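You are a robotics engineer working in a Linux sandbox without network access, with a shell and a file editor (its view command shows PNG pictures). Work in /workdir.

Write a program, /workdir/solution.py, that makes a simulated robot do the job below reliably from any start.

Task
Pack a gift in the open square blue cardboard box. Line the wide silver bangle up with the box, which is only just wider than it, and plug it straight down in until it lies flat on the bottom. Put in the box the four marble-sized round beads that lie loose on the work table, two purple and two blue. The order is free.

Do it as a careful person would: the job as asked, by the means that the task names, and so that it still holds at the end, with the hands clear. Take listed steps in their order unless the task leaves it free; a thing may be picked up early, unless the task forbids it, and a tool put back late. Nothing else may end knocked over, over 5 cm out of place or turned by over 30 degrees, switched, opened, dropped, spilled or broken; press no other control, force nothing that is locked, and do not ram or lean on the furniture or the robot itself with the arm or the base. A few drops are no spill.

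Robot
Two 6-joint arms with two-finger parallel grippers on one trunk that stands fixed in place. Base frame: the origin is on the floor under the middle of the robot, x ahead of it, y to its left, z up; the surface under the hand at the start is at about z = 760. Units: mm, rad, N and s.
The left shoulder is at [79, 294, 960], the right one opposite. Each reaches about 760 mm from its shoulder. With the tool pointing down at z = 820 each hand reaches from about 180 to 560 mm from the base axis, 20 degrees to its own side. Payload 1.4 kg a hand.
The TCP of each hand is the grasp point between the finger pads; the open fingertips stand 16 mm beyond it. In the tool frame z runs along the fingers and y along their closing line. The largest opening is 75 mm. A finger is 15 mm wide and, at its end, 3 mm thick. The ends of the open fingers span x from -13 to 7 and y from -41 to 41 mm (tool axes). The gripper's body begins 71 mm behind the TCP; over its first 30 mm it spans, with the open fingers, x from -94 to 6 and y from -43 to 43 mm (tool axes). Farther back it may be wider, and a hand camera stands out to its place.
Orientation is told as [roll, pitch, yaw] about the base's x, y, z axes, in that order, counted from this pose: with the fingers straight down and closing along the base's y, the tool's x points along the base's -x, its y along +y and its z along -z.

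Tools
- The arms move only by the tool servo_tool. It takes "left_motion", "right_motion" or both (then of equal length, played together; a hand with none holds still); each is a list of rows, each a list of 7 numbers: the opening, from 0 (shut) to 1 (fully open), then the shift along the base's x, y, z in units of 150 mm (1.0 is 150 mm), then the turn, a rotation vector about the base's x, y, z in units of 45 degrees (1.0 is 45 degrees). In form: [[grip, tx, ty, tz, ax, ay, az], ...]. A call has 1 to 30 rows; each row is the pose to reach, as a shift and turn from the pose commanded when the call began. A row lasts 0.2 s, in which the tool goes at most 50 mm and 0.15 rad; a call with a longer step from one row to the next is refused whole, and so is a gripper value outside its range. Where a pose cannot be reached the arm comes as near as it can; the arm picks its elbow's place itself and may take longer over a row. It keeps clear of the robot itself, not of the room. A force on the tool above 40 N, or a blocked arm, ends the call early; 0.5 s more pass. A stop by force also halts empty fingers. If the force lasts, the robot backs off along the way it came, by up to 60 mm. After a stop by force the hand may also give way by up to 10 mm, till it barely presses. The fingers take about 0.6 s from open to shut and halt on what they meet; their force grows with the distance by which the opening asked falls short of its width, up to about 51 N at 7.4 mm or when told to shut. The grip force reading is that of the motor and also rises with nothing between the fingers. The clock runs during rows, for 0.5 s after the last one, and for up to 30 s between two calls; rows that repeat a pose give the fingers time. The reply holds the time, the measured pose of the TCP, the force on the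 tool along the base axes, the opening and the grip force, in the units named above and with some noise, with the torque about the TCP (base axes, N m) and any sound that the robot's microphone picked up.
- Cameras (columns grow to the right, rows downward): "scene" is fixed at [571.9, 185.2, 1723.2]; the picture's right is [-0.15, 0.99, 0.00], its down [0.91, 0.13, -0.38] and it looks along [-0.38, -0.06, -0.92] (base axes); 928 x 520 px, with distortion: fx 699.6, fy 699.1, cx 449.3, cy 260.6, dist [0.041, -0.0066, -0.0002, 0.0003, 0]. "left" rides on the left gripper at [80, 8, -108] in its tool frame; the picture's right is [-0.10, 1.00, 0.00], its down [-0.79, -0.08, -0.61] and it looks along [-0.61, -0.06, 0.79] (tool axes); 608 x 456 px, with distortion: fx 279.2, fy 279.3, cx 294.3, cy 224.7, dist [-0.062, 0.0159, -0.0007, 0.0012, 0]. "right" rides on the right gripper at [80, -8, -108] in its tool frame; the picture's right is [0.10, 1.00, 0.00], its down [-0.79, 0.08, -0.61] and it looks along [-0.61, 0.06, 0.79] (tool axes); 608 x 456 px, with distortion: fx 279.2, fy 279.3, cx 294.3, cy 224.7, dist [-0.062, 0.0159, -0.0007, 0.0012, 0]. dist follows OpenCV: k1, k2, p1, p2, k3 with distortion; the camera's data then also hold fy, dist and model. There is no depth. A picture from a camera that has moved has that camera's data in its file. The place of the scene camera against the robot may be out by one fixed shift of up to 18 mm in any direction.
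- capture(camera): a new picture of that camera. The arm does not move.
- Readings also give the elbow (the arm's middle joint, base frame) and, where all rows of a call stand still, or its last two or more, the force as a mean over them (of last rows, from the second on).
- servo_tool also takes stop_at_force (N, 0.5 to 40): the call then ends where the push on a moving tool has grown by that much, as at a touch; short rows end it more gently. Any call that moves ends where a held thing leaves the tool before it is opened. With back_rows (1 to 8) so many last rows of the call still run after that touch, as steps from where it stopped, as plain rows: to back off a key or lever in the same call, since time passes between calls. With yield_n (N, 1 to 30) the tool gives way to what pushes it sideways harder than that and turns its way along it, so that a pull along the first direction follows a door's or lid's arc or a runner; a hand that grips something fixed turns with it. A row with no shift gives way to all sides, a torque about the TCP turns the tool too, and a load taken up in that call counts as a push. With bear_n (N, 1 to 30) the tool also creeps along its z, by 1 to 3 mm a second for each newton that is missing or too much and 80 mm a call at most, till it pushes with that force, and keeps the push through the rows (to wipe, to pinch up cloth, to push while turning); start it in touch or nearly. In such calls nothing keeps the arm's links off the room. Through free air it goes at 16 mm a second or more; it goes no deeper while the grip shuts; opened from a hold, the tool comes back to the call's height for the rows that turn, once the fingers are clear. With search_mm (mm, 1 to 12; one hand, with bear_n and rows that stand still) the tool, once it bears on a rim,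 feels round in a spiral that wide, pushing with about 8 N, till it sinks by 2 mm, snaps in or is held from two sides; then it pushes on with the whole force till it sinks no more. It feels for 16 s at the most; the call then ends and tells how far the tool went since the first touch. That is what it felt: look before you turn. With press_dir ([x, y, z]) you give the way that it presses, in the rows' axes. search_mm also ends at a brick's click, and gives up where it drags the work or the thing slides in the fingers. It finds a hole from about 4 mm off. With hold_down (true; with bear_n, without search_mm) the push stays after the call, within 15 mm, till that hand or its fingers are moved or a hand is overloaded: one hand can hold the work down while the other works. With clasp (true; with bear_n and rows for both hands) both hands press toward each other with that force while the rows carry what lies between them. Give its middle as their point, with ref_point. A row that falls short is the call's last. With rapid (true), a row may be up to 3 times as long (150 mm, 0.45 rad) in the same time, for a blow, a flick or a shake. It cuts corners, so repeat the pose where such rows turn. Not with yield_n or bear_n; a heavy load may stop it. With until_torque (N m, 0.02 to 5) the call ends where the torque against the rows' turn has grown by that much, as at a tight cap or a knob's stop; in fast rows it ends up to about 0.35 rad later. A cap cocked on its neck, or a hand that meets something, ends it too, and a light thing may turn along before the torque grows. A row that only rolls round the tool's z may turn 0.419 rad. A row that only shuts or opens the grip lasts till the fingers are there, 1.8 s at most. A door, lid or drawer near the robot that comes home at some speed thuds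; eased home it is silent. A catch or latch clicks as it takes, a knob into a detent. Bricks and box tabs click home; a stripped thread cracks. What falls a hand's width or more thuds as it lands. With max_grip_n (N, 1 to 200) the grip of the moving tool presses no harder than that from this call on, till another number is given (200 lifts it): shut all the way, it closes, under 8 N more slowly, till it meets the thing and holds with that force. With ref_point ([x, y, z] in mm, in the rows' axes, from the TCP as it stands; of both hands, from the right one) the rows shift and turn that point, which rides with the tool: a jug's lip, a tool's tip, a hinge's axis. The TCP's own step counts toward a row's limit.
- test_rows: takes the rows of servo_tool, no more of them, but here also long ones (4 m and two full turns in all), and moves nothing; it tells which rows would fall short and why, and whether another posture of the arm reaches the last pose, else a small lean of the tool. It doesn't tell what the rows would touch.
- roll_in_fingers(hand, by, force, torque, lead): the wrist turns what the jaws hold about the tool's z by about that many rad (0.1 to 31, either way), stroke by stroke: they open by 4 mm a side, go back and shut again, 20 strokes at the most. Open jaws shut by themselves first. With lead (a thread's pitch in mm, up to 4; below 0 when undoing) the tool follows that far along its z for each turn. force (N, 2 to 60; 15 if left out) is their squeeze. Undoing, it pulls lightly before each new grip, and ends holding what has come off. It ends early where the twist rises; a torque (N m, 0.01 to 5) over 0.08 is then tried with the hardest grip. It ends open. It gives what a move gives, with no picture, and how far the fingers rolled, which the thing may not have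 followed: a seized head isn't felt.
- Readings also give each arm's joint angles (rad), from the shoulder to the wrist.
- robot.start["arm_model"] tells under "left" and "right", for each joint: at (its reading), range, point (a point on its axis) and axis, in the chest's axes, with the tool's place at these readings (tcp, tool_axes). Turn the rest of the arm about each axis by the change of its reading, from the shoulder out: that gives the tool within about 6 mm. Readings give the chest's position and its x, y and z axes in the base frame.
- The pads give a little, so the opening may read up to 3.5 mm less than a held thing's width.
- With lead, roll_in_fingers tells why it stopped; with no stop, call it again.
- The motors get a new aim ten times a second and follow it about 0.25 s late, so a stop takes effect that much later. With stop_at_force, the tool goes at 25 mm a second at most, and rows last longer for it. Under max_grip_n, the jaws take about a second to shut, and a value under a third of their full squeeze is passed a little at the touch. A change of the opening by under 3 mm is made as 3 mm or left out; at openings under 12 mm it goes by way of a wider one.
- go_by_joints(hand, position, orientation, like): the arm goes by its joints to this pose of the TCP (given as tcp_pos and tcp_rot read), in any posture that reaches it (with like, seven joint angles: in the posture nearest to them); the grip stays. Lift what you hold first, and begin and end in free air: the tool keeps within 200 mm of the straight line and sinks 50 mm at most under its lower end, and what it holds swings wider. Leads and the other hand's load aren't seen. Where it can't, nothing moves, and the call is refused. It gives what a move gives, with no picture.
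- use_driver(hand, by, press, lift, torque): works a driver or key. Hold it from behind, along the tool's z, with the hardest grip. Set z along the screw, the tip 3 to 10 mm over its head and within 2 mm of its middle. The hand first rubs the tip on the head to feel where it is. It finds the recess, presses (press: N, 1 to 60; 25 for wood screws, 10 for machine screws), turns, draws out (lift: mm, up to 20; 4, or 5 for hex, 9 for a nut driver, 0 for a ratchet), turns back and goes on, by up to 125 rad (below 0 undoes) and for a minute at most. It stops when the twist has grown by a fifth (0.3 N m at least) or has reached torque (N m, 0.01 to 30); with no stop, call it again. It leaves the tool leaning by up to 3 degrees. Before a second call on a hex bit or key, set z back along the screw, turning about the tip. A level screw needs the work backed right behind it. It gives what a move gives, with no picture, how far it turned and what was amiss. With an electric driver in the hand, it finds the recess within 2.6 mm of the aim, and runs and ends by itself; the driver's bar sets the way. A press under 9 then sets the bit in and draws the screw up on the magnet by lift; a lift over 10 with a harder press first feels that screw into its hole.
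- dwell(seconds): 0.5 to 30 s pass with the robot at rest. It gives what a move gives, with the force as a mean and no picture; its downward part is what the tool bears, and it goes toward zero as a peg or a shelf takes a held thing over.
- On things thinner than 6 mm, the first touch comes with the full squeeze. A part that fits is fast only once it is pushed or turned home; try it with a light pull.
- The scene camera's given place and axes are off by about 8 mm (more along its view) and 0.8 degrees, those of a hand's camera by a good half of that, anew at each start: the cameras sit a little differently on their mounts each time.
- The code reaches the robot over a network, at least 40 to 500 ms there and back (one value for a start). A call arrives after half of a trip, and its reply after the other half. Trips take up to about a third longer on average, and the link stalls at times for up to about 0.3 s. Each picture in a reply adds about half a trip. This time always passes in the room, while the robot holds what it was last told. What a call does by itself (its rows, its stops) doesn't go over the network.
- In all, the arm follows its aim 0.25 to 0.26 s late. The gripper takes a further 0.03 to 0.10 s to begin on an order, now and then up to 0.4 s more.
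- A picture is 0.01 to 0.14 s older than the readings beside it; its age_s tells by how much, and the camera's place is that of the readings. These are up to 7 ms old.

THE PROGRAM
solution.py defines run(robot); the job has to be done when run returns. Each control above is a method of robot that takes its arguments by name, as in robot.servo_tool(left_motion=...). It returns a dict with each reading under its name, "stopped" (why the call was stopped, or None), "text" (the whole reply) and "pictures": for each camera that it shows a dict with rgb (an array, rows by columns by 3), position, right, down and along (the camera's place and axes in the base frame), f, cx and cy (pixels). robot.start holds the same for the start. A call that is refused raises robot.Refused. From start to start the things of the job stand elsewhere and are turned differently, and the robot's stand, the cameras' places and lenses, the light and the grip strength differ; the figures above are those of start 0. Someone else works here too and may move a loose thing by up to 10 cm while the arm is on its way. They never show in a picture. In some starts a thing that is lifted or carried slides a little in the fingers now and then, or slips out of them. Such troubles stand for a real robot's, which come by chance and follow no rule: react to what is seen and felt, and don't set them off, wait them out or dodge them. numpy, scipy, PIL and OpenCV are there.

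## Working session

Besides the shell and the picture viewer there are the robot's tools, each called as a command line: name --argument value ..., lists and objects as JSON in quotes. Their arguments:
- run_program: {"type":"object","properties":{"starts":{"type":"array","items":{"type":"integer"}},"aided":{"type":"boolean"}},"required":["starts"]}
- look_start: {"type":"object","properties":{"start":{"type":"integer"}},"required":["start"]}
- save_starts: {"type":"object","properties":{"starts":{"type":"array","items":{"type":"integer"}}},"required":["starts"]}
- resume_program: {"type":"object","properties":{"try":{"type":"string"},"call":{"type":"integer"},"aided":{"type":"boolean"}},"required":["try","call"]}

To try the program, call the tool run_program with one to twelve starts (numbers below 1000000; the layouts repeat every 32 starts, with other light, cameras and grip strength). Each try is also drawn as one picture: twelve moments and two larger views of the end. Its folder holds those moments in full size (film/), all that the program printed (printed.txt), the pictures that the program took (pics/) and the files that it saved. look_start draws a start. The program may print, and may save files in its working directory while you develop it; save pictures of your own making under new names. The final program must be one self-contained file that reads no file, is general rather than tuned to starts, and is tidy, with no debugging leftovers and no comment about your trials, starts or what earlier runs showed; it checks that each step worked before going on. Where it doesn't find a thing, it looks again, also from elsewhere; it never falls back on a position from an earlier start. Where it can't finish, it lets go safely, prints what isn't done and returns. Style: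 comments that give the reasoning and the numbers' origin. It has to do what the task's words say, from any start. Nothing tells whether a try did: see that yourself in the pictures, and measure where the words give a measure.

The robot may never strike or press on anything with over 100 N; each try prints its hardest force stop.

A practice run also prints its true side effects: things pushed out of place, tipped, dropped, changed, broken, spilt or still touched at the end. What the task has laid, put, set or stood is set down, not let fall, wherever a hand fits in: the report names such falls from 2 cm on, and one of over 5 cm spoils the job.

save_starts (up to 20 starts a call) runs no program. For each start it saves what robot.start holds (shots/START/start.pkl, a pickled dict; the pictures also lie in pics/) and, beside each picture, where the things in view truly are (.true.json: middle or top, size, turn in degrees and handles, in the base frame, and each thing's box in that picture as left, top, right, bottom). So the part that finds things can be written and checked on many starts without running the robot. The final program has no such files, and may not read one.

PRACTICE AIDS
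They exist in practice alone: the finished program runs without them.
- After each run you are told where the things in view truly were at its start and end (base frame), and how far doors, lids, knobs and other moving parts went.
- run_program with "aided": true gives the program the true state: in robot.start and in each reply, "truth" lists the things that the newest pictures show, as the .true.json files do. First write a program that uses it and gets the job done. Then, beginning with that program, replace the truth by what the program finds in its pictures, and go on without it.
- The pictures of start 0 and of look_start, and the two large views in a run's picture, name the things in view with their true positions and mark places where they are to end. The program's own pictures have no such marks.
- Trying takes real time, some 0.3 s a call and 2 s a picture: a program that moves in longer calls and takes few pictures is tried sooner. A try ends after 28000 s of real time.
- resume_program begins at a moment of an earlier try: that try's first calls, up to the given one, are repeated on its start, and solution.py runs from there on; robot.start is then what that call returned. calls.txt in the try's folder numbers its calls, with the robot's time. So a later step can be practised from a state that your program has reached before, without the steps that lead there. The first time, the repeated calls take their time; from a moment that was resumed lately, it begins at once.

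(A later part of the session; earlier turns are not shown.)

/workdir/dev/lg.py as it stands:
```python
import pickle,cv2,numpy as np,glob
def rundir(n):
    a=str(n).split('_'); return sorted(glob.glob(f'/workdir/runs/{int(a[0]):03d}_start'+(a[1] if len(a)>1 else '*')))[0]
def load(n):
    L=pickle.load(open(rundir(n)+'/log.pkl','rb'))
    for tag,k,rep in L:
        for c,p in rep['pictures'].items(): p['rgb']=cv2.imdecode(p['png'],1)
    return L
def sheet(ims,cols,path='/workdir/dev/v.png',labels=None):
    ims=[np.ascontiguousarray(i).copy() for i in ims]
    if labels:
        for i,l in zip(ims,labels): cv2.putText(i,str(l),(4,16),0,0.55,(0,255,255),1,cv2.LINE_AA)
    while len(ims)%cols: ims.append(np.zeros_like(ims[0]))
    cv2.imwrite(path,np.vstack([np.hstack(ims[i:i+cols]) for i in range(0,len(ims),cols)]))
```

run_program --starts '[2,6,7,8]' --aided true

```text
start 2: the program ran to its end; ended at 83 s after 50 calls; force stops 0; side effects: none; picture: runs/018_start2/film.png
truly, at the start (base frame, mm): silver bangle middle [484.0, 127.0, 769.0], turned -60.0 degrees; gift box middle [496.0, 6.0, 773.0], turned 68.0 degrees; large amethyst bead middle [495.0, -247.0, 768.0], turned -170.0 degrees; large amethyst bead middle [401.0, 363.0, 768.0], turned 63.0 degrees; large lapis bead middle [361.0, -200.0, 768.0], turned 163.0 degrees; large lapis bead middle [478.0, -115.0, 768.0], turned -39.0 degrees; round pendant blank middle [616.0, -132.0, 761.0], turned -90.0 degrees; peacock pendant middle [638.0, -53.0, 766.0], turned -90.0 degrees; stone bead link middle [659.0, -68.0, 764.0], turned -90.0 degrees; chain-nose pliers middle [630.0, 47.0, 764.0], turned -90.0 degrees; stone bead link middle [659.0, -37.0, 764.0], turned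 90.0 degrees; wire-wrapped silk bead middle [676.0, -94.0, 765.0], turned -91.0 degrees; round-nose pliers handle middle [639.0, -315.0, 764.0], turned to -0.0 degrees (shut 17.0, open 0.0); flat-nose pliers middle [657.0, 273.0, 764.0], turned -18.0 degrees
truly, at the end (base frame, mm): silver bangle middle [489.0, 4.0, 773.0], turned -72.0 degrees; gift box middle [489.0, 4.0, 773.0], turned 68.0 degrees; large amethyst bead middle [495.0, -247.0, 768.0], turned -170.0 degrees; large amethyst bead middle [401.0, 363.0, 768.0], turned 63.0 degrees; large lapis bead middle [361.0, -200.0, 768.0], turned 163.0 degrees; large lapis bead middle [478.0, -115.0, 768.0], turned -39.0 degrees; howlite bead middle [610.0, -405.0, 764.0], turned 4.0 degrees
truly, parts that move: round-nose pliers handle turns from 17 (shut) to 0 (open) degrees: -0 at the start, -0 to -0 on the way, -0 at the end; chain-nose pliers handle turns from 17 (shut) to 0 (open) degrees: -0 at the start, -0 to -0 on the way, -0 at the end; flat-nose pliers handle turns from 17 (shut) to 0 (open) degrees: -0 at the start, -0 to -0 on the way, -0 at the end
shove moved 6.3 along 0.9 across -0.9 height -2.1
sunk [-0.7 -0.2 -7.5]
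level [  0.2   2.  -10.8]
seat -0.6 lean 0.6 seen 0.77

start 6: the program ran to its end; ended at 83 s after 53 calls; force stops 0; side effects: none; picture: runs/018_start6/film.png
truly, at the start (base frame, mm): silver bangle middle [572.0, 180.0, 769.0], turned 54.0 degrees; gift box middle [489.0, 11.0, 773.0], turned -121.0 degrees; large amethyst bead middle [529.0, -111.0, 768.0], turned -75.0 degrees; large amethyst bead middle [464.0, 362.0, 768.0], turned -29.0 degrees; large lapis bead middle [562.0, -248.0, 768.0], turned -147.0 degrees; large lapis bead middle [399.0, -128.0, 768.0], turned 121.0 degrees
truly, at the end (base frame, mm): silver bangle middle [482.0, 6.0, 773.0], turned 34.0 degrees; gift box middle [482.0, 6.0, 773.0], turned -119.0 degrees; large amethyst bead middle [529.0, -111.0, 768.0], turned -75.0 degrees; large amethyst bead middle [464.0, 362.0, 768.0], turned -29.0 degrees; large lapis bead middle [562.0, -248.0, 768.0], turned -147.0 degrees; large lapis bead middle [399.0, -128.0, 768.0], turned 121.0 degrees
truly, parts that move: chain-nose pliers handle turns from 17 (shut) to 0 (open) degrees: -0 at the start, -0 to -0 on the way, -0 at the end; flat-nose pliers handle turns from 17 (shut) to 0 (open) degrees: -0 at the start, -0 to -0 on the way, -0 at the end
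shove moved 4.7 along 2.3 across -1.0 height -0.5
sunk [-0.9 -0.  -3.5]
level [-1.6 -1.1 -5.9]
seat -0.8 lean 1.4 seen 0.68

start 7: the program ran to its end; ended at 68 s after 46 calls; force stops 0; side effects: none; picture: runs/018_start7/film.png
truly, at the start (base frame, mm): silver bangle middle [425.0, 197.0, 769.0], turned -160.0 degrees; gift box middle [360.0, -37.0, 773.0], turned -1.0 degrees; large amethyst bead middle [357.0, -112.0, 768.0], turned -134.0 degrees; large amethyst bead middle [455.0, 306.0, 768.0], turned -79.0 degrees; large lapis bead middle [328.0, -175.0, 768.0], turned -144.0 degrees; large lapis bead middle [364.0, -180.0, 768.0], turned 100.0 degrees; round pendant blank middle [566.0, -82.0, 761.0], turned -90.0 degrees; peacock pendant middle [588.0, -3.0, 766.0], turned -90.0 degrees; round-nose pliers handle middle [589.0, -265.0, 764.0], turned to -0.0 degrees (shut 17.0, open 0.0); stone bead link middle [609.0, -18.0, 764.0], turned -90.0 degrees; wire-wrapped silk bead middle [626.0, -44.0, 765.0], turned -91.0 degrees; stone bead link middle [609.0, 13.0, 764.0], turned 90.0 degrees; stone bead link middle [639.0, -68.0, 764.0], turned 174.0 degrees; round-nose pliers middle [613.0, -292.0, 764.0], turned 28.0 degrees; howlite bead middle [560.0, -355.0, 764.0], turned 4.0 degrees; turquoise bead middle [575.0, 405.0, 764.0], turned -43.0 degrees
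truly, at the end (base frame, mm): silver bangle middle [364.0, -35.0, 773.0], turned 168.0 degrees; gift box middle [364.0, -35.0, 773.0], turned -1.0 degrees; large amethyst bead middle [357.0, -112.0, 768.0], turned -134.0 degrees; large amethyst bead middle [455.0, 306.0, 768.0], turned -79.0 degrees; large lapis bead middle [328.0, -175.0, 768.0], turned -144.0 degrees; large lapis bead middle [364.0, -180.0, 768.0], turned 100.0 degrees; leather polishing block middle [570.0, -530.0, 772.0], turned -20.0 degrees; copper disc middle [565.0, 585.0, 761.0], turned -90.0 degrees; steel bench block middle [590.0, 520.0, 769.0], turned -84.0 degrees; howlite bead middle [560.0, -355.0, 764.0], turned 4.0 degrees; turquoise bead middle [575.0, 405.0, 764.0], turned -43.0 degrees; copper disc middle [605.0, 600.0, 761.0], turned -90.0 degrees; copper disc middle [632.0, 573.0, 761.0], turned -90.0 degrees; flat-nose pliers middle [607.0, 323.0, 764.0], turned -18.0 degrees; flat-nose pliers handle middle [610.0, 358.0, 764.0], turned to -0.0 degrees (shut 17.0, open 0.0)
truly, parts that move: round-nose pliers handle turns from 17 (shut) to 0 (open) degrees: -0 at the start, -0 to -0 on the way, -0 at the end; flat-nose pliers handle turns from 17 (shut) to 0 (open) degrees: -0 at the start, -0 to -0 on the way, -0 at the end; chain-nose pliers handle turns from 17 (shut) to 0 (open) degrees: -0 at the start, -0 to -0 on the way, -0 at the end
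shove moved 5.0 along 2.8 across 0.3 height 1.0
sunk [ 1.9  3.  -3.3]
level [ 0.3  1.  -9.7]
seat -0.4 lean 0.8 seen 0.69

start 8: the program ran to its end; ended at 74 s after 50 calls; force stops 0; side effects: none; picture: runs/018_start8/film.png
truly, at the start (base frame, mm): silver bangle middle [294.0, 197.0, 769.0], turned -124.0 degrees; gift box middle [453.0, 53.0, 773.0], turned 113.0 degrees; large amethyst bead middle [305.0, -223.0, 768.0], turned 53.0 degrees; large amethyst bead middle [284.0, 292.0, 768.0], turned -114.0 degrees; large lapis bead middle [456.0, -183.0, 768.0], turned -1.0 degrees; large lapis bead middle [285.0, -118.0, 768.0], turned -112.0 degrees; chain-nose pliers middle [580.0, 147.0, 764.0], turned -90.0 degrees; peacock pendant middle [588.0, 47.0, 766.0], turned -90.0 degrees; chain-nose pliers handle middle [616.0, 155.0, 764.0], turned to -0.0 degrees (shut 17.0, open 0.0); stone bead link middle [609.0, 63.0, 764.0], turned 90.0 degrees; round pendant blank middle [566.0, -32.0, 761.0], turned -90.0 degrees; stone bead link middle [609.0, 32.0, 764.0], turned -90.0 degrees; wire-wrapped silk bead middle [633.0, 84.0, 765.0], turned -128.0 degrees; wire-wrapped silk bead middle [626.0, 6.0, 765.0], turned -91.0 degrees; flat-nose pliers middle [607.0, 373.0, 764.0], turned -18.0 degrees; round-nose pliers handle middle [589.0, -215.0, 764.0], turned to -0.0 degrees (shut 17.0, open 0.0)
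truly, at the end (base frame, mm): silver bangle middle [371.0, 74.0, 773.0], turned -138.0 degrees; gift box middle [372.0, 74.0, 773.0], turned 118.0 degrees; large amethyst bead middle [305.0, -223.0, 768.0], turned 53.0 degrees; large amethyst bead middle [284.0, 292.0, 768.0], turned -114.0 degrees; large lapis bead middle [456.0, -183.0, 768.0], turned -1.0 degrees; large lapis bead middle [285.0, -118.0, 768.0], turned -112.0 degrees; leather polishing block middle [570.0, -480.0, 772.0], turned -20.0 degrees; howlite bead middle [560.0, -305.0, 764.0], turned 4.0 degrees; measuring jug middle [620.0, -680.0, 832.0], turned 155.0 degrees
truly, parts that move: chain-nose pliers handle turns from 17 (shut) to 0 (open) degrees: -0 at the start, -0 to -0 on the way, -0 at the end; round-nose pliers handle turns from 17 (shut) to 0 (open) degrees: -0 at the start, -0 to -0 on the way, -0 at the end; flat-nose pliers handle turns from 17 (shut) to 0 (open) degrees: -0 at the start, -0 to -0 on the way, -0 at the end
shove moved 5.6 along 1.8 across 1.7 height -0.4
sunk [-0.6  2.1 -4.2]
level [ -1.    2.3 -10. ]
seat -0.4 lean 1.3 seen 0.74
```

```bash
cd /workdir/dev && python3 tt.py 18_8 20 48 | cut -c1-220; echo; python3 tt.py 18_6 34 48 | cut -c1-220
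```

```text
[20] t=28 l to [290.3 201.3 766.6] rpy [0 -10 -23.1] err [-1 1.2 8.4] F [-4.6, 3.1, 15.5] w 26.2
[22] left TRUE ban(294,197,769/0) box(367,66,773/0) | Ring [291.4 201.7 776.5] lean [-0.3 -0.3] 0.31
[23] t=31 l to [289.4 202.5 781.5] rpy [0 -10 -23.1] err [-1.8 0.5 -0.5] F [2.5, -0.4, -2.4] w 26.2
[24] left TRUE ban(294,197,769/0) box(367,66,773/0) | Ring [291.7 201.4 776.6] lean [-0.3 -0.1] 0.34
[25] t=37 l opening 75 -> 49.4 force 0.1 moved [0.1 0.2 0.3] F [0.3, -0.5, -0.5]
[26] left TRUE ban(294,197,769/0) box(367,66,773/0) | Ring [290.6 200.4 776.6] lean [-0.1 0.2] 0.29
[27] t=39 l to [287.6 203.2 826.3] rpy [0 -10 -23.1] err [-1.3 0.5 -0.9] F [-0.7, 0.3, -3.8] w 49.4
[28] t=42 l to [364.8 71.8 827.1] rpy [-13.5 -14.8 -34.3] err [-1.4 3.5 -2.6] F [-5.9, 4.2, -0.6] w 49.4
[29] left TRUE ban(368,67,811/13) box(367,66,773/0) | Box [365.2 67.2 759.9] yaw 29.2 lean [0.5 0.6] 1.00
[30] t=43 l to [364 72.6 818.8] rpy [-13.5 -14.8 -34.3] err [0.6 0.7 -1.4] F [-0.5, 0.2, 0.7] w 49.4
[31] left TRUE ban(368,63,805/14) box(367,66,773/0) | Box [366.8 69.6 758.8] yaw 29.3 lean [0.2 -0] 1.00
[32] t=44 l to [365.2 74.3 808.2] rpy [-13.5 -14.8 -34.3] err [-2.2 0.6 -2.3] F [-1.1, -0.2, 0.4] w 49.4
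[33] left TRUE ban(366,64,794/14) box(367,66,773/0) | Box [367.1 69.8 758.6] yaw 29.6 lean [-0.3 0] 0.99
[34] t=46 l to [368.3 86.2 808.1] rpy [-13.5 -14.8 -34.3] err [-0.1 -0.7 -1.9] F [3.1, -3.6, -2.4] w 49.4
[35] left TRUE ban(372,75,794/14) box(370,71,773/0) | Box [370 74.7 759.1] yaw 30.7 lean [0.1 0.3] 0.99
## shove moved 5.6 along 1.8 across 1.7 height -0.4
[36] t=48 l to [368.9 88.5 796.5] rpy [-13.5 -14.8 -34.3] err [-0.3 -2.8 5.8] F [-0.6, -0.8, 3.5] w 49.4
## sunk [-0.6 2.1 -4.2]
[37] left TRUE ban(373,75,791/15) box(371,73,773/0)
[38] t=51 l to [367.2 82.3 791.8] rpy [-0 -10 -37.2] err [-0.3 -1.4 5.9] F [-3.1, 4.2, 4.1] w 49.4
## level [-1 2.3 -10]
[39] left TRUE ban(372,74,785/2) box(372,74,773/0)
[40] t=56 l press moved [-2.9 3 -14.5] turned [1.7 -0 -0.1] F [0.2, 0.8, 24.7] [-0.04, -0.16, 0.01] w 49.4
[41] t=59 l press moved [-2 1.9 -4.1] turned [0.5 0.6 -0.1] F [2.5, -1.6, 29.7] [-0.03, -0.18, 0.04] w 49.7
[42] t=61 l press moved [-0.2 0.1 -0.2] turned [-0 0 -0] F [2.2, -1.2, 32.6] [-0.09, -0.28, 0.03] w 49.7
[43] t=64 l press moved [5.5 -3.9 7] turned [-0.9 -1 0.2] F [1.7, -2.7, 2.7] [0.1, -0.08, 0.02] w 49.7
[44] t=64 l press moved [-0.1 -0.7 0.2] turned [0 -0 -0.1] F [-1.7, 0.7, -0.8] [0.08, 0.0, -0.01] w 49.7
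[45] t=66 l opening 33 -> 33.2 force 0.0 moved [-0 -0.1 -0] F [0.8, -0.2, -1.6]
[46] t=67 l to [367.2 81.2 821.7] rpy [0.3 -9.9 -37.3] err [1.2 -0.6 0.6] F [0.0, -0.2, -2.0] w 33.2
[47] t=69 l opening 75 -> 74.8 force 0.1 moved [0.7 -0 0.9] F [0.5, 0.3, -2.1]
[48] t=70 l to [370 74.7 849.1] rpy [0 -10 -36] err [1 0.2 2] F [-5.3, 4.2, -1.5] w 74.8

[34] left TRUE ban(491,11,799/15) box(489,11,773/0) | Box [489.1 11 759.3] yaw 60.3 lean [-0.1 -0.1] 1.00
[35] t=50 l to [485.6 10.8 810.5] rpy [12 -28.7 -39] err [-1.6 1.2 1.7] F [-4.5, 3.7, 0.0] w 52.0
[36] left TRUE ban(490,12,797/15) box(489,11,773/0) | Box [489.3 10.9 759.5] yaw 60.3 lean [0 0] 0.99
[37] t=52 l to [474.4 7.7 810.8] rpy [12 -28.7 -39] err [0.9 0.5 -1.5] F [5.1, -2.9, -2.9] w 52.0
[38] left TRUE ban(481,8,794/15) box(485,9,773/0) | Box [485 9 760.5] yaw 60.7 lean [-0.4 0.1] 0.98
## shove moved 4.7 along 2.3 across -1.0 height -0.5
[39] t=55 l to [472.4 7.4 799.7] rpy [12 -28.7 -39] err [4.1 0.5 6.4] F [0.0, 0.8, 1.7] w 52.0
## sunk [-0.9 -0 -3.5]
[40] left TRUE ban(483,8,792/16) box(484,9,773/0)
[41] t=57 l to [479 9.2 794.8] rpy [-0 -20 -34] err [2.3 -1 10] F [-6.4, 3.7, 1.2] w 52.0
## level [-1.6 -1.1 -5.9]
[42] left TRUE ban(483,5,790/2) box(483,5,773/0)
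[43] t=63 l press moved [-6 3.4 -22.8] turned [0.7 2.2 -0.2] F [2.8, -1.5, 24.9] [0.03, 0.31, -0.01] w 52.2
[44] t=66 l press moved [-2.2 1.9 -5.7] turned [0.3 0.6 0.1] F [-1.8, 0.9, 29.6] [-0.1, -0.25, 0.01] w 52.2
[45] t=68 l press moved [-0.5 -0.3 -0.5] turned [0.1 -0.1 -0.1] F [3.9, -2.8, 32.1] [-0.12, -0.24, 0.0] w 52.2
[46] t=71 l press moved [7.1 -6.2 12.7] turned [-1.5 -1.8 0] F [5.2, -3.1, 2.9] [0.08, 0.14, 0.0] w 52.2
[47] t=72 l press moved [-0.2 -0.1 0.9] turned [-0.1 -0 0.2] F [4.5, -2.3, -1.2] [-0.02, 0.07, -0.08] w 52.2
[48] t=73 l opening 36 -> 36.0 force 0.0 moved [0.8 -0.2 -0.1] F [-0.4, 0.0, -1.3]
```

run_program --starts '[9,10,11,12,13,14,15]' --aided true

```text
start 9: the program ran to its end; ended at 142 s after 79 calls; force stops 0; side effects: none; picture: runs/019_start9/film.png
truly, at the start (base frame, mm): silver bangle middle [544.0, 134.0, 769.0], turned 156.0 degrees; gift box middle [512.0, -90.0, 773.0], turned 17.0 degrees; large amethyst bead middle [360.0, -222.0, 768.0], turned 139.0 degrees; large amethyst bead middle [414.0, 418.0, 768.0], turned -131.0 degrees; large lapis bead middle [500.0, -366.0, 768.0], turned 116.0 degrees; large lapis bead middle [371.0, -1.0, 768.0], turned -74.0 degrees; round pendant blank middle [616.0, -82.0, 761.0], turned -90.0 degrees; turquoise bead middle [625.0, 405.0, 764.0], turned -43.0 degrees; round-nose pliers handle middle [639.0, -265.0, 764.0], turned to -0.0 degrees (shut 17.0, open 0.0); peacock pendant middle [638.0, -3.0, 766.0], turned -90.0 degrees; copper disc middle [615.0, 585.0, 761.0], turned -90.0 degrees; steel bench block middle [640.0, 520.0, 769.0], turned -84.0 degrees; stone bead link middle [659.0, -18.0, 764.0], turned -90.0 degrees; round-nose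 pliers middle [663.0, -292.0, 764.0], turned 28.0 degrees; wire-wrapped silk bead middle [676.0, -44.0, 765.0], turned -91.0 degrees; flat-nose pliers middle [657.0, 323.0, 764.0], turned -18.0 degrees
truly, at the end (base frame, mm): silver bangle middle [500.0, -82.0, 773.0], turned 105.0 degrees; gift box middle [500.0, -82.0, 773.0], turned 16.0 degrees; large amethyst bead middle [360.0, -222.0, 768.0], turned 139.0 degrees; large amethyst bead middle [414.0, 418.0, 768.0], turned -131.0 degrees; large lapis bead middle [500.0, -366.0, 768.0], turned 116.0 degrees; large lapis bead middle [371.0, -1.0, 768.0], turned -74.0 degrees; leather polishing block middle [620.0, -530.0, 772.0], turned -20.0 degrees; copper disc middle [615.0, 585.0, 761.0], turned -90.0 degrees; howlite bead middle [610.0, -355.0, 764.0], turned 4.0 degrees; steel bench block middle [640.0, 520.0, 769.0], turned -84.0 degrees; turquoise bead middle [625.0, 405.0, 764.0], turned -43.0 degrees
truly, parts that move: round-nose pliers handle turns from 17 (shut) to 0 (open) degrees: -0 at the start, -0 to -0 on the way, -0 at the end; chain-nose pliers handle turns from 17 (shut) to 0 (open) degrees: -0 at the start, -0 to -0 on the way, -0 at the end
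shove moved 7.4 along -0.4 across 2.7 height -2.2
shove moved 8.8 along -0.5 across 2.2 height -2.4
sunk [-0.7 -1.8 -6.3]
level [ -0.7  -1.3 -10. ]
seat -0.4 lean 1.5 seen 0.74

start 10: the program ran to its end; ended at 97 s after 49 calls; force stops 0; side effects: none; picture: runs/019_start10/film.png
truly, at the start (base frame, mm): silver bangle middle [485.0, 145.0, 769.0], turned -47.0 degrees; gift box middle [500.0, 28.0, 773.0], turned 152.0 degrees; large amethyst bead middle [433.0, -110.0, 768.0], turned -116.0 degrees; large amethyst bead middle [492.0, 352.0, 768.0], turned -118.0 degrees; large lapis bead middle [350.0, -167.0, 768.0], turned -164.0 degrees; large lapis bead middle [315.0, -61.0, 768.0], turned 92.0 degrees; round pendant blank middle [616.0, -82.0, 761.0], turned -90.0 degrees; peacock pendant middle [638.0, -3.0, 766.0], turned -90.0 degrees; round-nose pliers handle middle [639.0, -265.0, 764.0], turned to -0.0 degrees (shut 17.0, open 0.0); chain-nose pliers middle [630.0, 97.0, 764.0], turned -90.0 degrees; stone bead link middle [659.0, 13.0, 764.0], turned 90.0 degrees; wire-wrapped silk bead middle [676.0, -44.0, 765.0], turned -91.0 degrees; howlite bead middle [610.0, -355.0, 764.0], turned 4.0 degrees; round-nose pliers middle [663.0, -292.0, 764.0], turned 28.0 degrees
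truly, at the end (base frame, mm): silver bangle middle [496.0, 25.0, 773.0], turned -57.0 degrees; gift box middle [496.0, 25.0, 773.0], turned 153.0 degrees; large amethyst bead middle [433.0, -110.0, 768.0], turned -116.0 degrees; large amethyst bead middle [492.0, 352.0, 768.0], turned -118.0 degrees; large lapis bead middle [350.0, -167.0, 768.0], turned -164.0 degrees; large lapis bead middle [315.0, -61.0, 768.0], turned 92.0 degrees; leather polishing block middle [620.0, -530.0, 772.0], turned -20.0 degrees; howlite bead middle [610.0, -355.0, 764.0], turned 4.0 degrees
truly, parts that move: round-nose pliers handle turns from 17 (shut) to 0 (open) degrees: -0 at the start, -0 to -0 on the way, -0 at the end; chain-nose pliers handle turns from 17 (shut) to 0 (open) degrees: -0 at the start, -0 to -0 on the way, -0 at the end; flat-nose pliers handle turns from 17 (shut) to 0 (open) degrees: -0 at the start, -0 to -0 on the way, -0 at the end
shove moved 4.9 along 2.1 across -0.9 height -1.7
sunk [ 0.1 -0.4 -5.3]
level [ 1.4  1.3 -7.8]
seat -0.7 lean 1.3 seen 0.79

start 11: the program ran to its end; ended at 103 s after 64 calls; force stops 0; side effects: none; picture: runs/019_start11/film.png
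truly, at the start (base frame, mm): silver bangle middle [455.0, 249.0, 769.0], turned 160.0 degrees; gift box middle [333.0, -83.0, 773.0], turned 129.0 degrees; large amethyst bead middle [291.0, -167.0, 768.0], turned -47.0 degrees; large amethyst bead middle [261.0, 299.0, 768.0], turned -91.0 degrees; large lapis bead middle [347.0, -251.0, 768.0], turned -138.0 degrees; large lapis bead middle [440.0, -124.0, 768.0], turned 76.0 degrees; round-nose pliers handle middle [589.0, -215.0, 764.0], turned to -0.0 degrees (shut 17.0, open 0.0); round-nose pliers middle [613.0, -242.0, 764.0], turned 28.0 degrees; round pendant blank middle [566.0, -32.0, 761.0], turned -90.0 degrees; flat-nose pliers middle [607.0, 373.0, 764.0], turned -18.0 degrees; steel bench block middle [590.0, 570.0, 769.0], turned -84.0 degrees; flat-nose pliers handle middle [610.0, 408.0, 764.0], turned to -0.0 degrees (shut 17.0, open 0.0); copper disc middle [565.0, 635.0, 761.0], turned -90.0 degrees; stone bead link middle [639.0, -18.0, 764.0], turned 174.0 degrees; peacock pendant middle [588.0, 47.0, 766.0], turned -90.0 degrees; wire-wrapped silk bead middle [626.0, 6.0, 765.0], turned -91.0 degrees
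truly, at the end (base frame, mm): silver bangle middle [329.0, -83.0, 773.0], turned 117.0 degrees; gift box middle [329.0, -83.0, 773.0], turned 129.0 degrees; large amethyst bead middle [291.0, -167.0, 768.0], turned -47.0 degrees; large amethyst bead middle [261.0, 299.0, 768.0], turned -91.0 degrees; large lapis bead middle [347.0, -251.0, 768.0], turned -138.0 degrees; large lapis bead middle [440.0, -124.0, 768.0], turned 76.0 degrees; leather polishing block middle [570.0, -480.0, 772.0], turned -20.0 degrees; copper disc middle [565.0, 635.0, 761.0], turned -90.0 degrees; steel bench block middle [590.0, 570.0, 769.0], turned -84.0 degrees; flat-nose pliers middle [607.0, 373.0, 764.0], turned -18.0 degrees; flat-nose pliers handle middle [610.0, 408.0, 764.0], turned to -0.0 degrees (shut 17.0, open 0.0); copper disc middle [605.0, 650.0, 761.0], turned -90.0 degrees; howlite bead middle [560.0, -305.0, 764.0], turned 4.0 degrees; measuring jug middle [620.0, -680.0, 832.0], turned 155.0 degrees
truly, parts that move: round-nose pliers handle turns from 17 (shut) to 0 (open) degrees: -0 at the start, -0 to -0 on the way, -0 at the end; flat-nose pliers handle turns from 17 (shut) to 0 (open) degrees: -0 at the start, -0 to -0 on the way, -0 at the end; chain-nose pliers handle turns from 17 (shut) to 0 (open) degrees: -0 at the start, -0 to -0 on the way, -0 at the end
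shove moved 4.6 along 2.5 across -0.4 height -1.5
sunk [-1.6  0.5 -6.1]
level [ -0.    1.5 -11. ]
seat 1.7 lean 5.7 seen 0.54
seat -0.5 lean 1.7 seen 0.69

start 12: the program ran to its end; ended at 101 s after 64 calls; force stops 0; side effects: none; picture: runs/019_start12/film.png
truly, at the start (base frame, mm): silver bangle middle [317.0, 110.0, 769.0], turned 102.0 degrees; gift box middle [351.0, -75.0, 773.0], turned -127.0 degrees; large amethyst bead middle [365.0, -308.0, 768.0], turned -19.0 degrees; large amethyst bead middle [334.0, 379.0, 768.0], turned -110.0 degrees; large lapis bead middle [441.0, -377.0, 768.0], turned 156.0 degrees; large lapis bead middle [341.0, -158.0, 768.0], turned 65.0 degrees; round-nose pliers handle middle [589.0, -265.0, 764.0], turned to -0.0 degrees (shut 17.0, open 0.0); round pendant blank middle [566.0, -82.0, 761.0], turned -90.0 degrees; round-nose pliers middle [613.0, -292.0, 764.0], turned 28.0 degrees; chain-nose pliers middle [580.0, 97.0, 764.0], turned -90.0 degrees; peacock pendant middle [588.0, -2.0, 766.0], turned -90.0 degrees; stone bead link middle [609.0, 13.0, 764.0], turned 90.0 degrees; wire-wrapped silk bead middle [626.0, -43.0, 765.0], turned -91.0 degrees; chain-nose pliers handle middle [616.0, 105.0, 764.0], turned to -0.0 degrees (shut 17.0, open 0.0); wire-wrapped silk bead middle [663.0, -79.0, 765.0], turned -39.0 degrees; wire-wrapped silk bead middle [633.0, 34.0, 765.0], turned -128.0 degrees
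truly, at the end (base frame, mm): silver bangle middle [348.0, -73.0, 773.0], turned 86.0 degrees; gift box middle [348.0, -73.0, 773.0], turned -128.0 degrees; large amethyst bead middle [365.0, -308.0, 768.0], turned -19.0 degrees; large amethyst bead middle [334.0, 379.0, 768.0], turned -110.0 degrees; large lapis bead middle [441.0, -377.0, 768.0], turned 156.0 degrees; large lapis bead middle [341.0, -158.0, 768.0], turned 65.0 degrees; leather polishing block middle [570.0, -530.0, 772.0], turned -20.0 degrees; steel bench block middle [590.0, 520.0, 769.0], turned -84.0 degrees; turquoise bead middle [575.0, 405.0, 764.0], turned -43.0 degrees; howlite bead middle [560.0, -355.0, 764.0], turned 4.0 degrees; flat-nose pliers middle [607.0, 323.0, 764.0], turned -18.0 degrees; flat-nose pliers handle middle [610.0, 358.0, 764.0], turned to -0.0 degrees (shut 17.0, open 0.0)
truly, parts that move: round-nose pliers handle turns from 17 (shut) to 0 (open) degrees: -0 at the start, -0 to -0 on the way, -0 at the end; chain-nose pliers handle turns from 17 (shut) to 0 (open) degrees: -0 at the start, -0 to -0 on the way, -0 at the end; flat-nose pliers handle turns from 17 (shut) to 0 (open) degrees: -0 at the start, -0 to -0 on the way, -0 at the end
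shove moved 4.2 along 2.9 across -0.6 height -3.0
sunk [-1.9 -0.6 -4.3]
level [ -1.5   1.1 -10.7]
seat 3.2 lean 5.7 seen 0.62
seat 0.2 lean 0.1 seen 0.67

start 13: the program ran to its end; ended at 66 s after 49 calls; force stops 0; side effects: none; picture: runs/019_start13/film.png
truly, at the start (base frame, mm): silver bangle middle [450.0, 244.0, 769.0], turned 151.0 degrees; gift box middle [465.0, 106.0, 773.0], turned -39.0 degrees; large amethyst bead middle [374.0, -281.0, 768.0], turned -136.0 degrees; large amethyst bead middle [460.0, 329.0, 768.0], turned 127.0 degrees; large lapis bead middle [348.0, -203.0, 768.0], turned -134.0 degrees; large lapis bead middle [473.0, -84.0, 768.0], turned -108.0 degrees; round pendant blank middle [616.0, -32.0, 761.0], turned -90.0 degrees
truly, at the end (base frame, mm): silver bangle middle [463.0, 111.0, 773.0], turned 133.0 degrees; gift box middle [463.0, 111.0, 773.0], turned -37.0 degrees; large amethyst bead middle [374.0, -281.0, 768.0], turned -136.0 degrees; large amethyst bead middle [460.0, 329.0, 768.0], turned 127.0 degrees; large lapis bead middle [348.0, -203.0, 768.0], turned -134.0 degrees; large lapis bead middle [473.0, -84.0, 768.0], turned -108.0 degrees; leather polishing block middle [620.0, -480.0, 772.0], turned -20.0 degrees; turquoise bead middle [625.0, 455.0, 764.0], turned -43.0 degrees; copper disc middle [615.0, 635.0, 761.0], turned -90.0 degrees; steel bench block middle [640.0, 570.0, 769.0], turned -84.0 degrees
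truly, parts that move: chain-nose pliers handle turns from 17 (shut) to 0 (open) degrees: -0 at the start, -0 to -0 on the way, -0 at the end; flat-nose pliers handle turns from 17 (shut) to 0 (open) degrees: -0 at the start, -0 to -0 on the way, -0 at the end
shove moved 4.1 along 3.0 across 0.7 height -0.0
sunk [-1.5  2.  -5.3]
level [ -1.5   1.5 -10.2]
seat -0.7 lean 2.0 seen 0.76

start 14: the program ran to its end; ended at 67 s after 48 calls; force stops 0; side effects: none; picture: runs/019_start14/film.png
truly, at the start (base frame, mm): silver bangle middle [501.0, 225.0, 769.0], turned 94.0 degrees; gift box middle [472.0, 121.0, 773.0], turned -11.0 degrees; large amethyst bead middle [444.0, -247.0, 768.0], turned -77.0 degrees; large amethyst bead middle [499.0, 291.0, 768.0], turned -176.0 degrees; large lapis bead middle [398.0, -339.0, 768.0], turned 27.0 degrees; large lapis bead middle [463.0, -69.0, 768.0], turned -82.0 degrees; round pendant blank middle [616.0, -32.0, 761.0], turned -90.0 degrees; round-nose pliers handle middle [639.0, -215.0, 764.0], turned to -0.0 degrees (shut 17.0, open 0.0); howlite bead middle [610.0, -305.0, 764.0], turned 4.0 degrees; peacock pendant middle [638.0, 47.0, 766.0], turned -90.0 degrees; round-nose pliers middle [663.0, -242.0, 764.0], turned 28.0 degrees; stone bead link middle [659.0, 32.0, 764.0], turned -90.0 degrees; wire-wrapped silk bead middle [676.0, 6.0, 765.0], turned -91.0 degrees; stone bead link middle [689.0, -18.0, 764.0], turned 174.0 degrees; stone bead link middle [659.0, 63.0, 764.0], turned 90.0 degrees
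truly, at the end (base frame, mm): silver bangle middle [465.0, 116.0, 773.0], turned 81.0 degrees; gift box middle [465.0, 116.0, 773.0], turned -12.0 degrees; large amethyst bead middle [444.0, -247.0, 768.0], turned -77.0 degrees; large amethyst bead middle [499.0, 291.0, 768.0], turned -176.0 degrees; large lapis bead middle [398.0, -339.0, 768.0], turned 27.0 degrees; large lapis bead middle [463.0, -69.0, 768.0], turned -82.0 degrees; leather polishing block middle [620.0, -480.0, 772.0], turned -20.0 degrees
truly, parts that move: round-nose pliers handle turns from 17 (shut) to 0 (open) degrees: -0 at the start, -0 to -0 on the way, -0 at the end; chain-nose pliers handle turns from 17 (shut) to 0 (open) degrees: -0 at the start, -0 to -0 on the way, -0 at the end; flat-nose pliers handle turns from 17 (shut) to 0 (open) degrees: -0 at the start, -0 to -0 on the way, -0 at the end
shove moved 4.9 along 2.4 across -0.5 height 0.3
sunk [-1.7 -0.5 -3.2]
level [-4.1 -2.  -9.5]
seat -0.4 lean 0.6 seen 0.73

start 15: the program ran to its end; ended at 83 s after 53 calls; force stops 0; side effects: none; picture: runs/019_start15/film.png
truly, at the start (base frame, mm): silver bangle middle [408.0, 97.0, 769.0], turned 87.0 degrees; gift box middle [532.0, 51.0, 773.0], turned -129.0 degrees; large amethyst bead middle [437.0, -213.0, 768.0], turned -2.0 degrees; large amethyst bead middle [446.0, 235.0, 768.0], turned 82.0 degrees; large lapis bead middle [376.0, -332.0, 768.0], turned -77.0 degrees; large lapis bead middle [478.0, -110.0, 768.0], turned 12.0 degrees; chain-nose pliers middle [630.0, 97.0, 764.0], turned -90.0 degrees; round pendant blank middle [616.0, -82.0, 761.0], turned -90.0 degrees; peacock pendant middle [638.0, -3.0, 766.0], turned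 -90.0 degrees; chain-nose pliers handle middle [666.0, 105.0, 764.0], turned to -0.0 degrees (shut 17.0, open 0.0); stone bead link middle [659.0, 13.0, 764.0], turned 90.0 degrees; round-nose pliers handle middle [639.0, -265.0, 764.0], turned to -0.0 degrees (shut 17.0, open 0.0); flat-nose pliers middle [657.0, 323.0, 764.0], turned -18.0 degrees; stone bead link middle [659.0, -18.0, 764.0], turned -90.0 degrees; howlite bead middle [610.0, -355.0, 764.0], turned 4.0 degrees; wire-wrapped silk bead middle [683.0, 34.0, 765.0], turned -128.0 degrees
truly, at the end (base frame, mm): silver bangle middle [534.0, 65.0, 773.0], turned 89.0 degrees; gift box middle [534.0, 65.0, 773.0], turned -130.0 degrees; large amethyst bead middle [437.0, -213.0, 768.0], turned -2.0 degrees; large amethyst bead middle [446.0, 235.0, 768.0], turned 82.0 degrees; large lapis bead middle [376.0, -332.0, 768.0], turned -77.0 degrees; large lapis bead middle [478.0, -110.0, 768.0], turned 12.0 degrees; leather polishing block middle [620.0, -530.0, 772.0], turned -20.0 degrees; copper disc middle [615.0, 585.0, 761.0], turned -90.0 degrees; howlite bead middle [610.0, -355.0, 764.0], turned 4.0 degrees; steel bench block middle [640.0, 520.0, 769.0], turned -84.0 degrees; turquoise bead middle [625.0, 405.0, 764.0], turned -43.0 degrees
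truly, parts that move: chain-nose pliers handle turns from 17 (shut) to 0 (open) degrees: -0 at the start, -0 to -0 on the way, -0 at the end; round-nose pliers handle turns from 17 (shut) to 0 (open) degrees: -0 at the start, -0 to -0 on the way, -0 at the end
shove moved 6.5 along 0.6 across 2.5 height -2.3
shove moved 6.9 along 0.6 across 2.5 height -2.3
sunk [-0.9 -0.4 -7.4]
level [-0.3 -1.9 -9.3]
seat -1.4 lean 1.4 seen 0.69
```

```bash
cd /workdir/dev && python3 tt.py 19_11 34 64 | cut -c1-200; echo; python3 tt.py 19_12 34 64 | cut -c1-200
```

```text
[34] left TRUE ban(335,-84,797/15) box(333,-83,773/0) | Box [330 -92.5 765.5] yaw 37.2 lean [-0 -0.1] 0.99
[35] t=48 l to [315.3 -89.1 815] rpy [10.8 -19.4 -57.9] err [0.9 0.3 -2.9] F [2.6, -4.4, -2.6] w 50.9
[36] left TRUE ban(324,-81,793/15) box(328,-82,773/0) | Box [325.5 -91.9 766.1] yaw 36.8 lean [-0.4 -0] 0.99
## shove moved 4.6 along 2.5 across -0.4 height -1.5
[37] t=50 l to [313.2 -88.4 803.6] rpy [10.8 -19.4 -57.9] err [3.5 -0.6 3.8] F [-0.5, 1.3, 2.5] w 50.9
## sunk [-1.6 0.5 -6.1]
[38] left TRUE ban(326,-82,789/16) box(328,-82,773/0)
[39] t=52 l to [319.6 -89.3 798.6] rpy [0 -10 -55.1] err [3.9 0.5 4.9] F [-3.7, 4.9, 1.5] w 51.0
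## level [-0 1.5 -11]
[40] left TRUE ban(328,-83,784/3) box(328,-82,774/1)
[41] t=58 l press moved [-4.3 1.2 -16.5] turned [-0.2 2.4 -0.1] F [-1.6, 3.9, 25.9] [-0.5, 0.25, -0.03] w 51.0
[42] t=60 l press moved [-2.1 2.2 -5.7] turned [0.5 0.4 -0.1] F [-1.6, 2.5, 31.4] [-0.36, 0.01, -0.06] w 51.1
[43] t=62 l press moved [4.7 -4.1 10.5] turned [-1.4 -1 0.4] F [-1.7, 2.7, 2.6] [-0.03, 0.05, -0.04] w 51.1
[44] t=63 l press moved [1 -0.1 0.6] turned [-0 -0.2 0] F [-1.2, 2.2, -0.2] [0.0, 0.09, 0.0] w 51.1
[45] t=64 l opening 35 -> 35.2 force 0.1 moved [0.1 -0.3 -0] F [1.3, -2.0, 0.4]
[46] t=66 l to [322.9 -89.9 828.5] rpy [-1.1 -10.7 -54.5] err [1.6 -0.7 0.8] F [-3.2, 6.3, -2.0] w 35.2
[47] t=67 l opening 75 -> 75.0 force 0.1 moved [0.2 -0.3 0.9] F [1.7, -1.6, -1.2]
[48] t=68 l to [325.5 -91.9 856.1] rpy [-0 -10 -55.9] err [1.3 -1.3 1.6] F [-0.6, 2.5, -0.3] w 75.0
[49] left TRUE ban(328,-82,773/0) box(328,-82,773/0) | Box [325.4 -90.4 765.7] yaw 36.3 lean [0.7 -0.7] 0.98 | Ring [325.9 -90.9 789.5] lean [0.5 5.6] 0.54
## seat 1.7 lean 5.7 seen 0.54
[50] t=70 l opening 26 -> 26.4 force 0.0 moved [-0.5 -0.3 1.2] F [-2.9, 5.4, -0.6]
[51] t=71 l to [324.6 -89.1 819.4] rpy [0 -10 -55.8] err [1.1 -0.2 1.5] F [-1.3, 1.8, 0.5] w 26.4
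[52] t=73 l to [324.6 -89.1 794.4] rpy [0 -10 -55.8] err [0.7 -1.2 2.5] F [-1.9, 0.7, 1.0] w 26.4
[53] t=79 l opening 75 -> 54.3 force 0.0 moved [0.2 -0.1 0.2] F [0.9, -1.0, 4.8]
[54] t=84 l press moved [-4.2 2.3 -5.4] turned [0.7 0.9 -0.4] F [-1.0, -0.1, 28.3] [-0.14, 0.02, -0.04] w 55.2
[55] t=87 l press moved [-1.4 1.4 -5] turned [0.6 0.4 -0] F [-0.5, 0.6, 29.3] [-0.18, 0.03, -0.03] w 55.2
[56] t=89 l press moved [-0.2 0.2 -0.4] turned [-0.1 0.1 -0] F [0.7, -0.4, 32.5] [-0.12, -0.01, 0.0] w 55.2
[57] t=91 l press moved [4.3 -4.7 11.1] turned [-1.1 -1 0] F [0.9, -1.0, 3.0] [-0.08, -0.01, -0.01] w 55.2
[58] t=92 l press moved [0.8 -0.4 0.8] turned [-0.1 -0.3 0.2] F [1.8, -3.0, -0.9] [0.02, 0.06, 0.01] w 55.2
[59] t=94 l opening 38 -> 38.8 force 0.0 moved [0.3 1.3 -0.2] F [-2.4, 3.4, -0.2]
[60] t=95 l to [325.1 -90.3 828.8] rpy [0.3 -9.9 -56] err [2.1 -2.7 -0] F [1.0, 0.4, -2.2] w 38.8
[61] t=96 l opening 75 -> 74.8 force 0.0 moved [-0.1 0.7 0.1] F [1.1, 0.2, -1.6]
[62] t=97 l to [326.5 -91.5 855.8] rpy [0 -10 -55.8] err [2.4 0.6 0.9] F [0.6, 0.2, -2.4] w 74.8
[63] left TRUE ban(329,-83,773/0) box(329,-83,773/0) | Box [329.3 -92.1 766.6] yaw 37.2 lean [0.1 0.3] 0.99 | Ring [329.3 -91.5 788] lean [-1 1.4] 0.69
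## seat -0.5 lean 1.7 seen 0.69
[64] t=103 l to [240 515 950] rpy [0 0 50] err [-1.1 -2.7 -1.2] F [-2.6, -3.6, -1.4] w 74.8

[34] t=45 l to [336.7 -71.6 810.9] rpy [12.9 -16.1 -55.4] err [0.8 1.1 -4] F [3.9, -4.3, -2.6] w 51.1
[35] left TRUE ban(345,-74,791/13) box(348,-74,773/0) | Box [347.1 -71.9 761.6] yaw 54.5 lean [-0.2 0] 1.00
## shove moved 4.2 along 2.9 across -0.6 height -3.0
[36] t=47 l to [334.5 -71 799.9] rpy [12.9 -16.1 -55.4] err [3.9 -0.2 5.6] F [3.0, -4.3, 2.8] w 51.1
## sunk [-1.9 -0.6 -4.3]
[37] left TRUE ban(346,-74,790/14) box(348,-74,773/0)
[38] t=49 l to [341 -69.8 794.7] rpy [0 -10 -52.4] err [3 1.3 5.3] F [-5.5, 5.2, 0.9] w 51.1
## level [-1.5 1.1 -10.7]
[39] left TRUE ban(348,-74,785/1) box(348,-74,773/0)
[40] t=55 l press moved [-2.8 3.2 -17.4] turned [0.8 1.1 -0.2] F [1.7, -2.4, 25.7] [0.09, -0.11, 0.02] w 51.1
[41] t=57 l press moved [-1.4 1.7 -5.2] turned [0.3 0.2 0] F [1.1, -2.5, 30.4] [0.03, -0.13, 0.0] w 51.1
[42] t=59 l press moved [3.4 -5 10.4] turned [-1 -0.8 -0.1] F [-6.1, 6.4, 1.3] [-0.15, -0.06, -0.03] w 51.1
[43] t=60 l press moved [0.5 -0.5 0.7] turned [-0.1 -0.1 0.1] F [-1.6, 1.7, -0.1] [-0.04, 0.02, 0.03] w 51.1
[44] t=62 l opening 35 -> 34.4 force 0.0 moved [0.3 -0.4 1.5] F [-1.8, 2.8, -0.3]
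[45] t=63 l to [344 -69.5 823.6] rpy [0.5 -10.1 -52.3] err [1.5 -1.8 -0.2] F [0.9, -0.3, -1.7] w 34.4
[46] t=64 l opening 75 -> 74.5 force 0.1 moved [-0.1 0 -0.1] F [0.8, 0.8, -2.5]
[47] t=65 l to [347.1 -71.9 851.6] rpy [0 -10 -52.3] err [1.2 -0.5 -0.5] F [-1.3, 0.8, -3.1] w 74.5
[48] left TRUE ban(348,-74,773/0) box(348,-74,773/0) | Box [347.5 -70.3 760.7] yaw 54.8 lean [-0.2 -0.1] 0.95 | Ring [346.7 -69.8 785.9] lean [0.9 5.6] 0.62
## seat 3.2 lean 5.7 seen 0.62
[49] t=67 l opening 26 -> 26.0 force 0.0 moved [-0.2 0.1 1.1] F [1.3, -2.3, -1.7]
[50] t=69 l to [345.4 -68 815.9] rpy [-0 -10 -52.2] err [1.2 -1.9 4.4] F [-1.6, -1.5, 0.6] w 26.0
[51] t=70 l to [345.4 -68 815.9] rpy [-0 -10 -52.2] err [0.6 -0.4 1.2] F [-0.6, 0.1, 1.1] w 26.0
[52] t=72 l to [345.4 -68 790.9] rpy [-0 -10 -52.2] err [-1.7 0.4 0.2] F [-3.3, 4.3, 0.8] w 26.0
[53] t=77 l opening 75 -> 51.9 force 0.1 moved [-0.2 -0 -0.4] F [-4.2, 4.6, 0.5]
[54] t=82 l press moved [-2.8 2.6 -5.8] turned [0.7 0.2 -0.2] F [-0.1, 0.3, 27.4] [0.03, -0.08, -0.04] w 51.9
[55] t=85 l press moved [-0.9 2.1 -4.9] turned [0.4 0.5 0.1] F [-0.5, -0.4, 29.7] [0.02, -0.16, -0.05] w 51.9
[56] t=87 l press moved [-0.2 -0 -0.3] turned [-0.1 -0.1 -0] F [3.1, -3.1, 33.3] [0.12, -0.15, -0.09] w 51.9
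[57] t=89 l press moved [4.2 -4.4 10.7] turned [-1.2 -1 0] F [-1.8, 1.2, 1.8] [-0.01, -0.09, 0.02] w 51.9
[58] t=90 l press moved [-0 -0.3 0.4] turned [0 0 -0.1] F [0.6, -0.4, -0.4] [0.03, -0.04, 0.01] w 51.9
[59] t=91 l opening 36 -> 35.7 force 0.0 moved [-0.5 1.5 -1.1] F [-1.3, 0.3, -0.8]
[60] t=93 l to [343.3 -66.1 823.7] rpy [0.2 -9.8 -52.4] err [-0.2 0.5 -2.1] F [-0.2, -1.0, -1.8] w 35.7
[61] t=94 l opening 75 -> 74.7 force 0.0 moved [0.4 -0 1.3] F [0.9, -1.8, -1.2]
[62] t=95 l to [347.2 -70.5 850.7] rpy [-0 -10 -52.2] err [0.5 -0.5 0.6] F [2.1, -1.6, -1.9] w 74.7
[63] left TRUE ban(348,-73,773/0) box(348,-73,773/0) | Box [346.9 -70.5 760.4] yaw 54.8 lean [-0.1 -0.1] 0.95 | Ring [346.8 -70 782.7] lean [0.1 -0] 0.67
## seat 0.2 lean 0.1 seen 0.67
[64] t=101 l to [240 515 950] rpy [0 0 50] err [-0.4 -0.1 -0.2] F [0.0, 0.5, 0.9] w 74.7
```

```bash
cd /workdir/dev && python3 show.py 19_12 48 63 -z 4 190 130 400 300 && cp v.png v1.png && python3 show.py 19_12 48 63 -r -z 4 190 130 400 300 && python3 -c "
import cv2,numpy as np
cv2.imwrite('v.png',np.vstack([cv2.imread('v1.png'),cv2.imread('v.png')]))"
```

```text
(no output)
```

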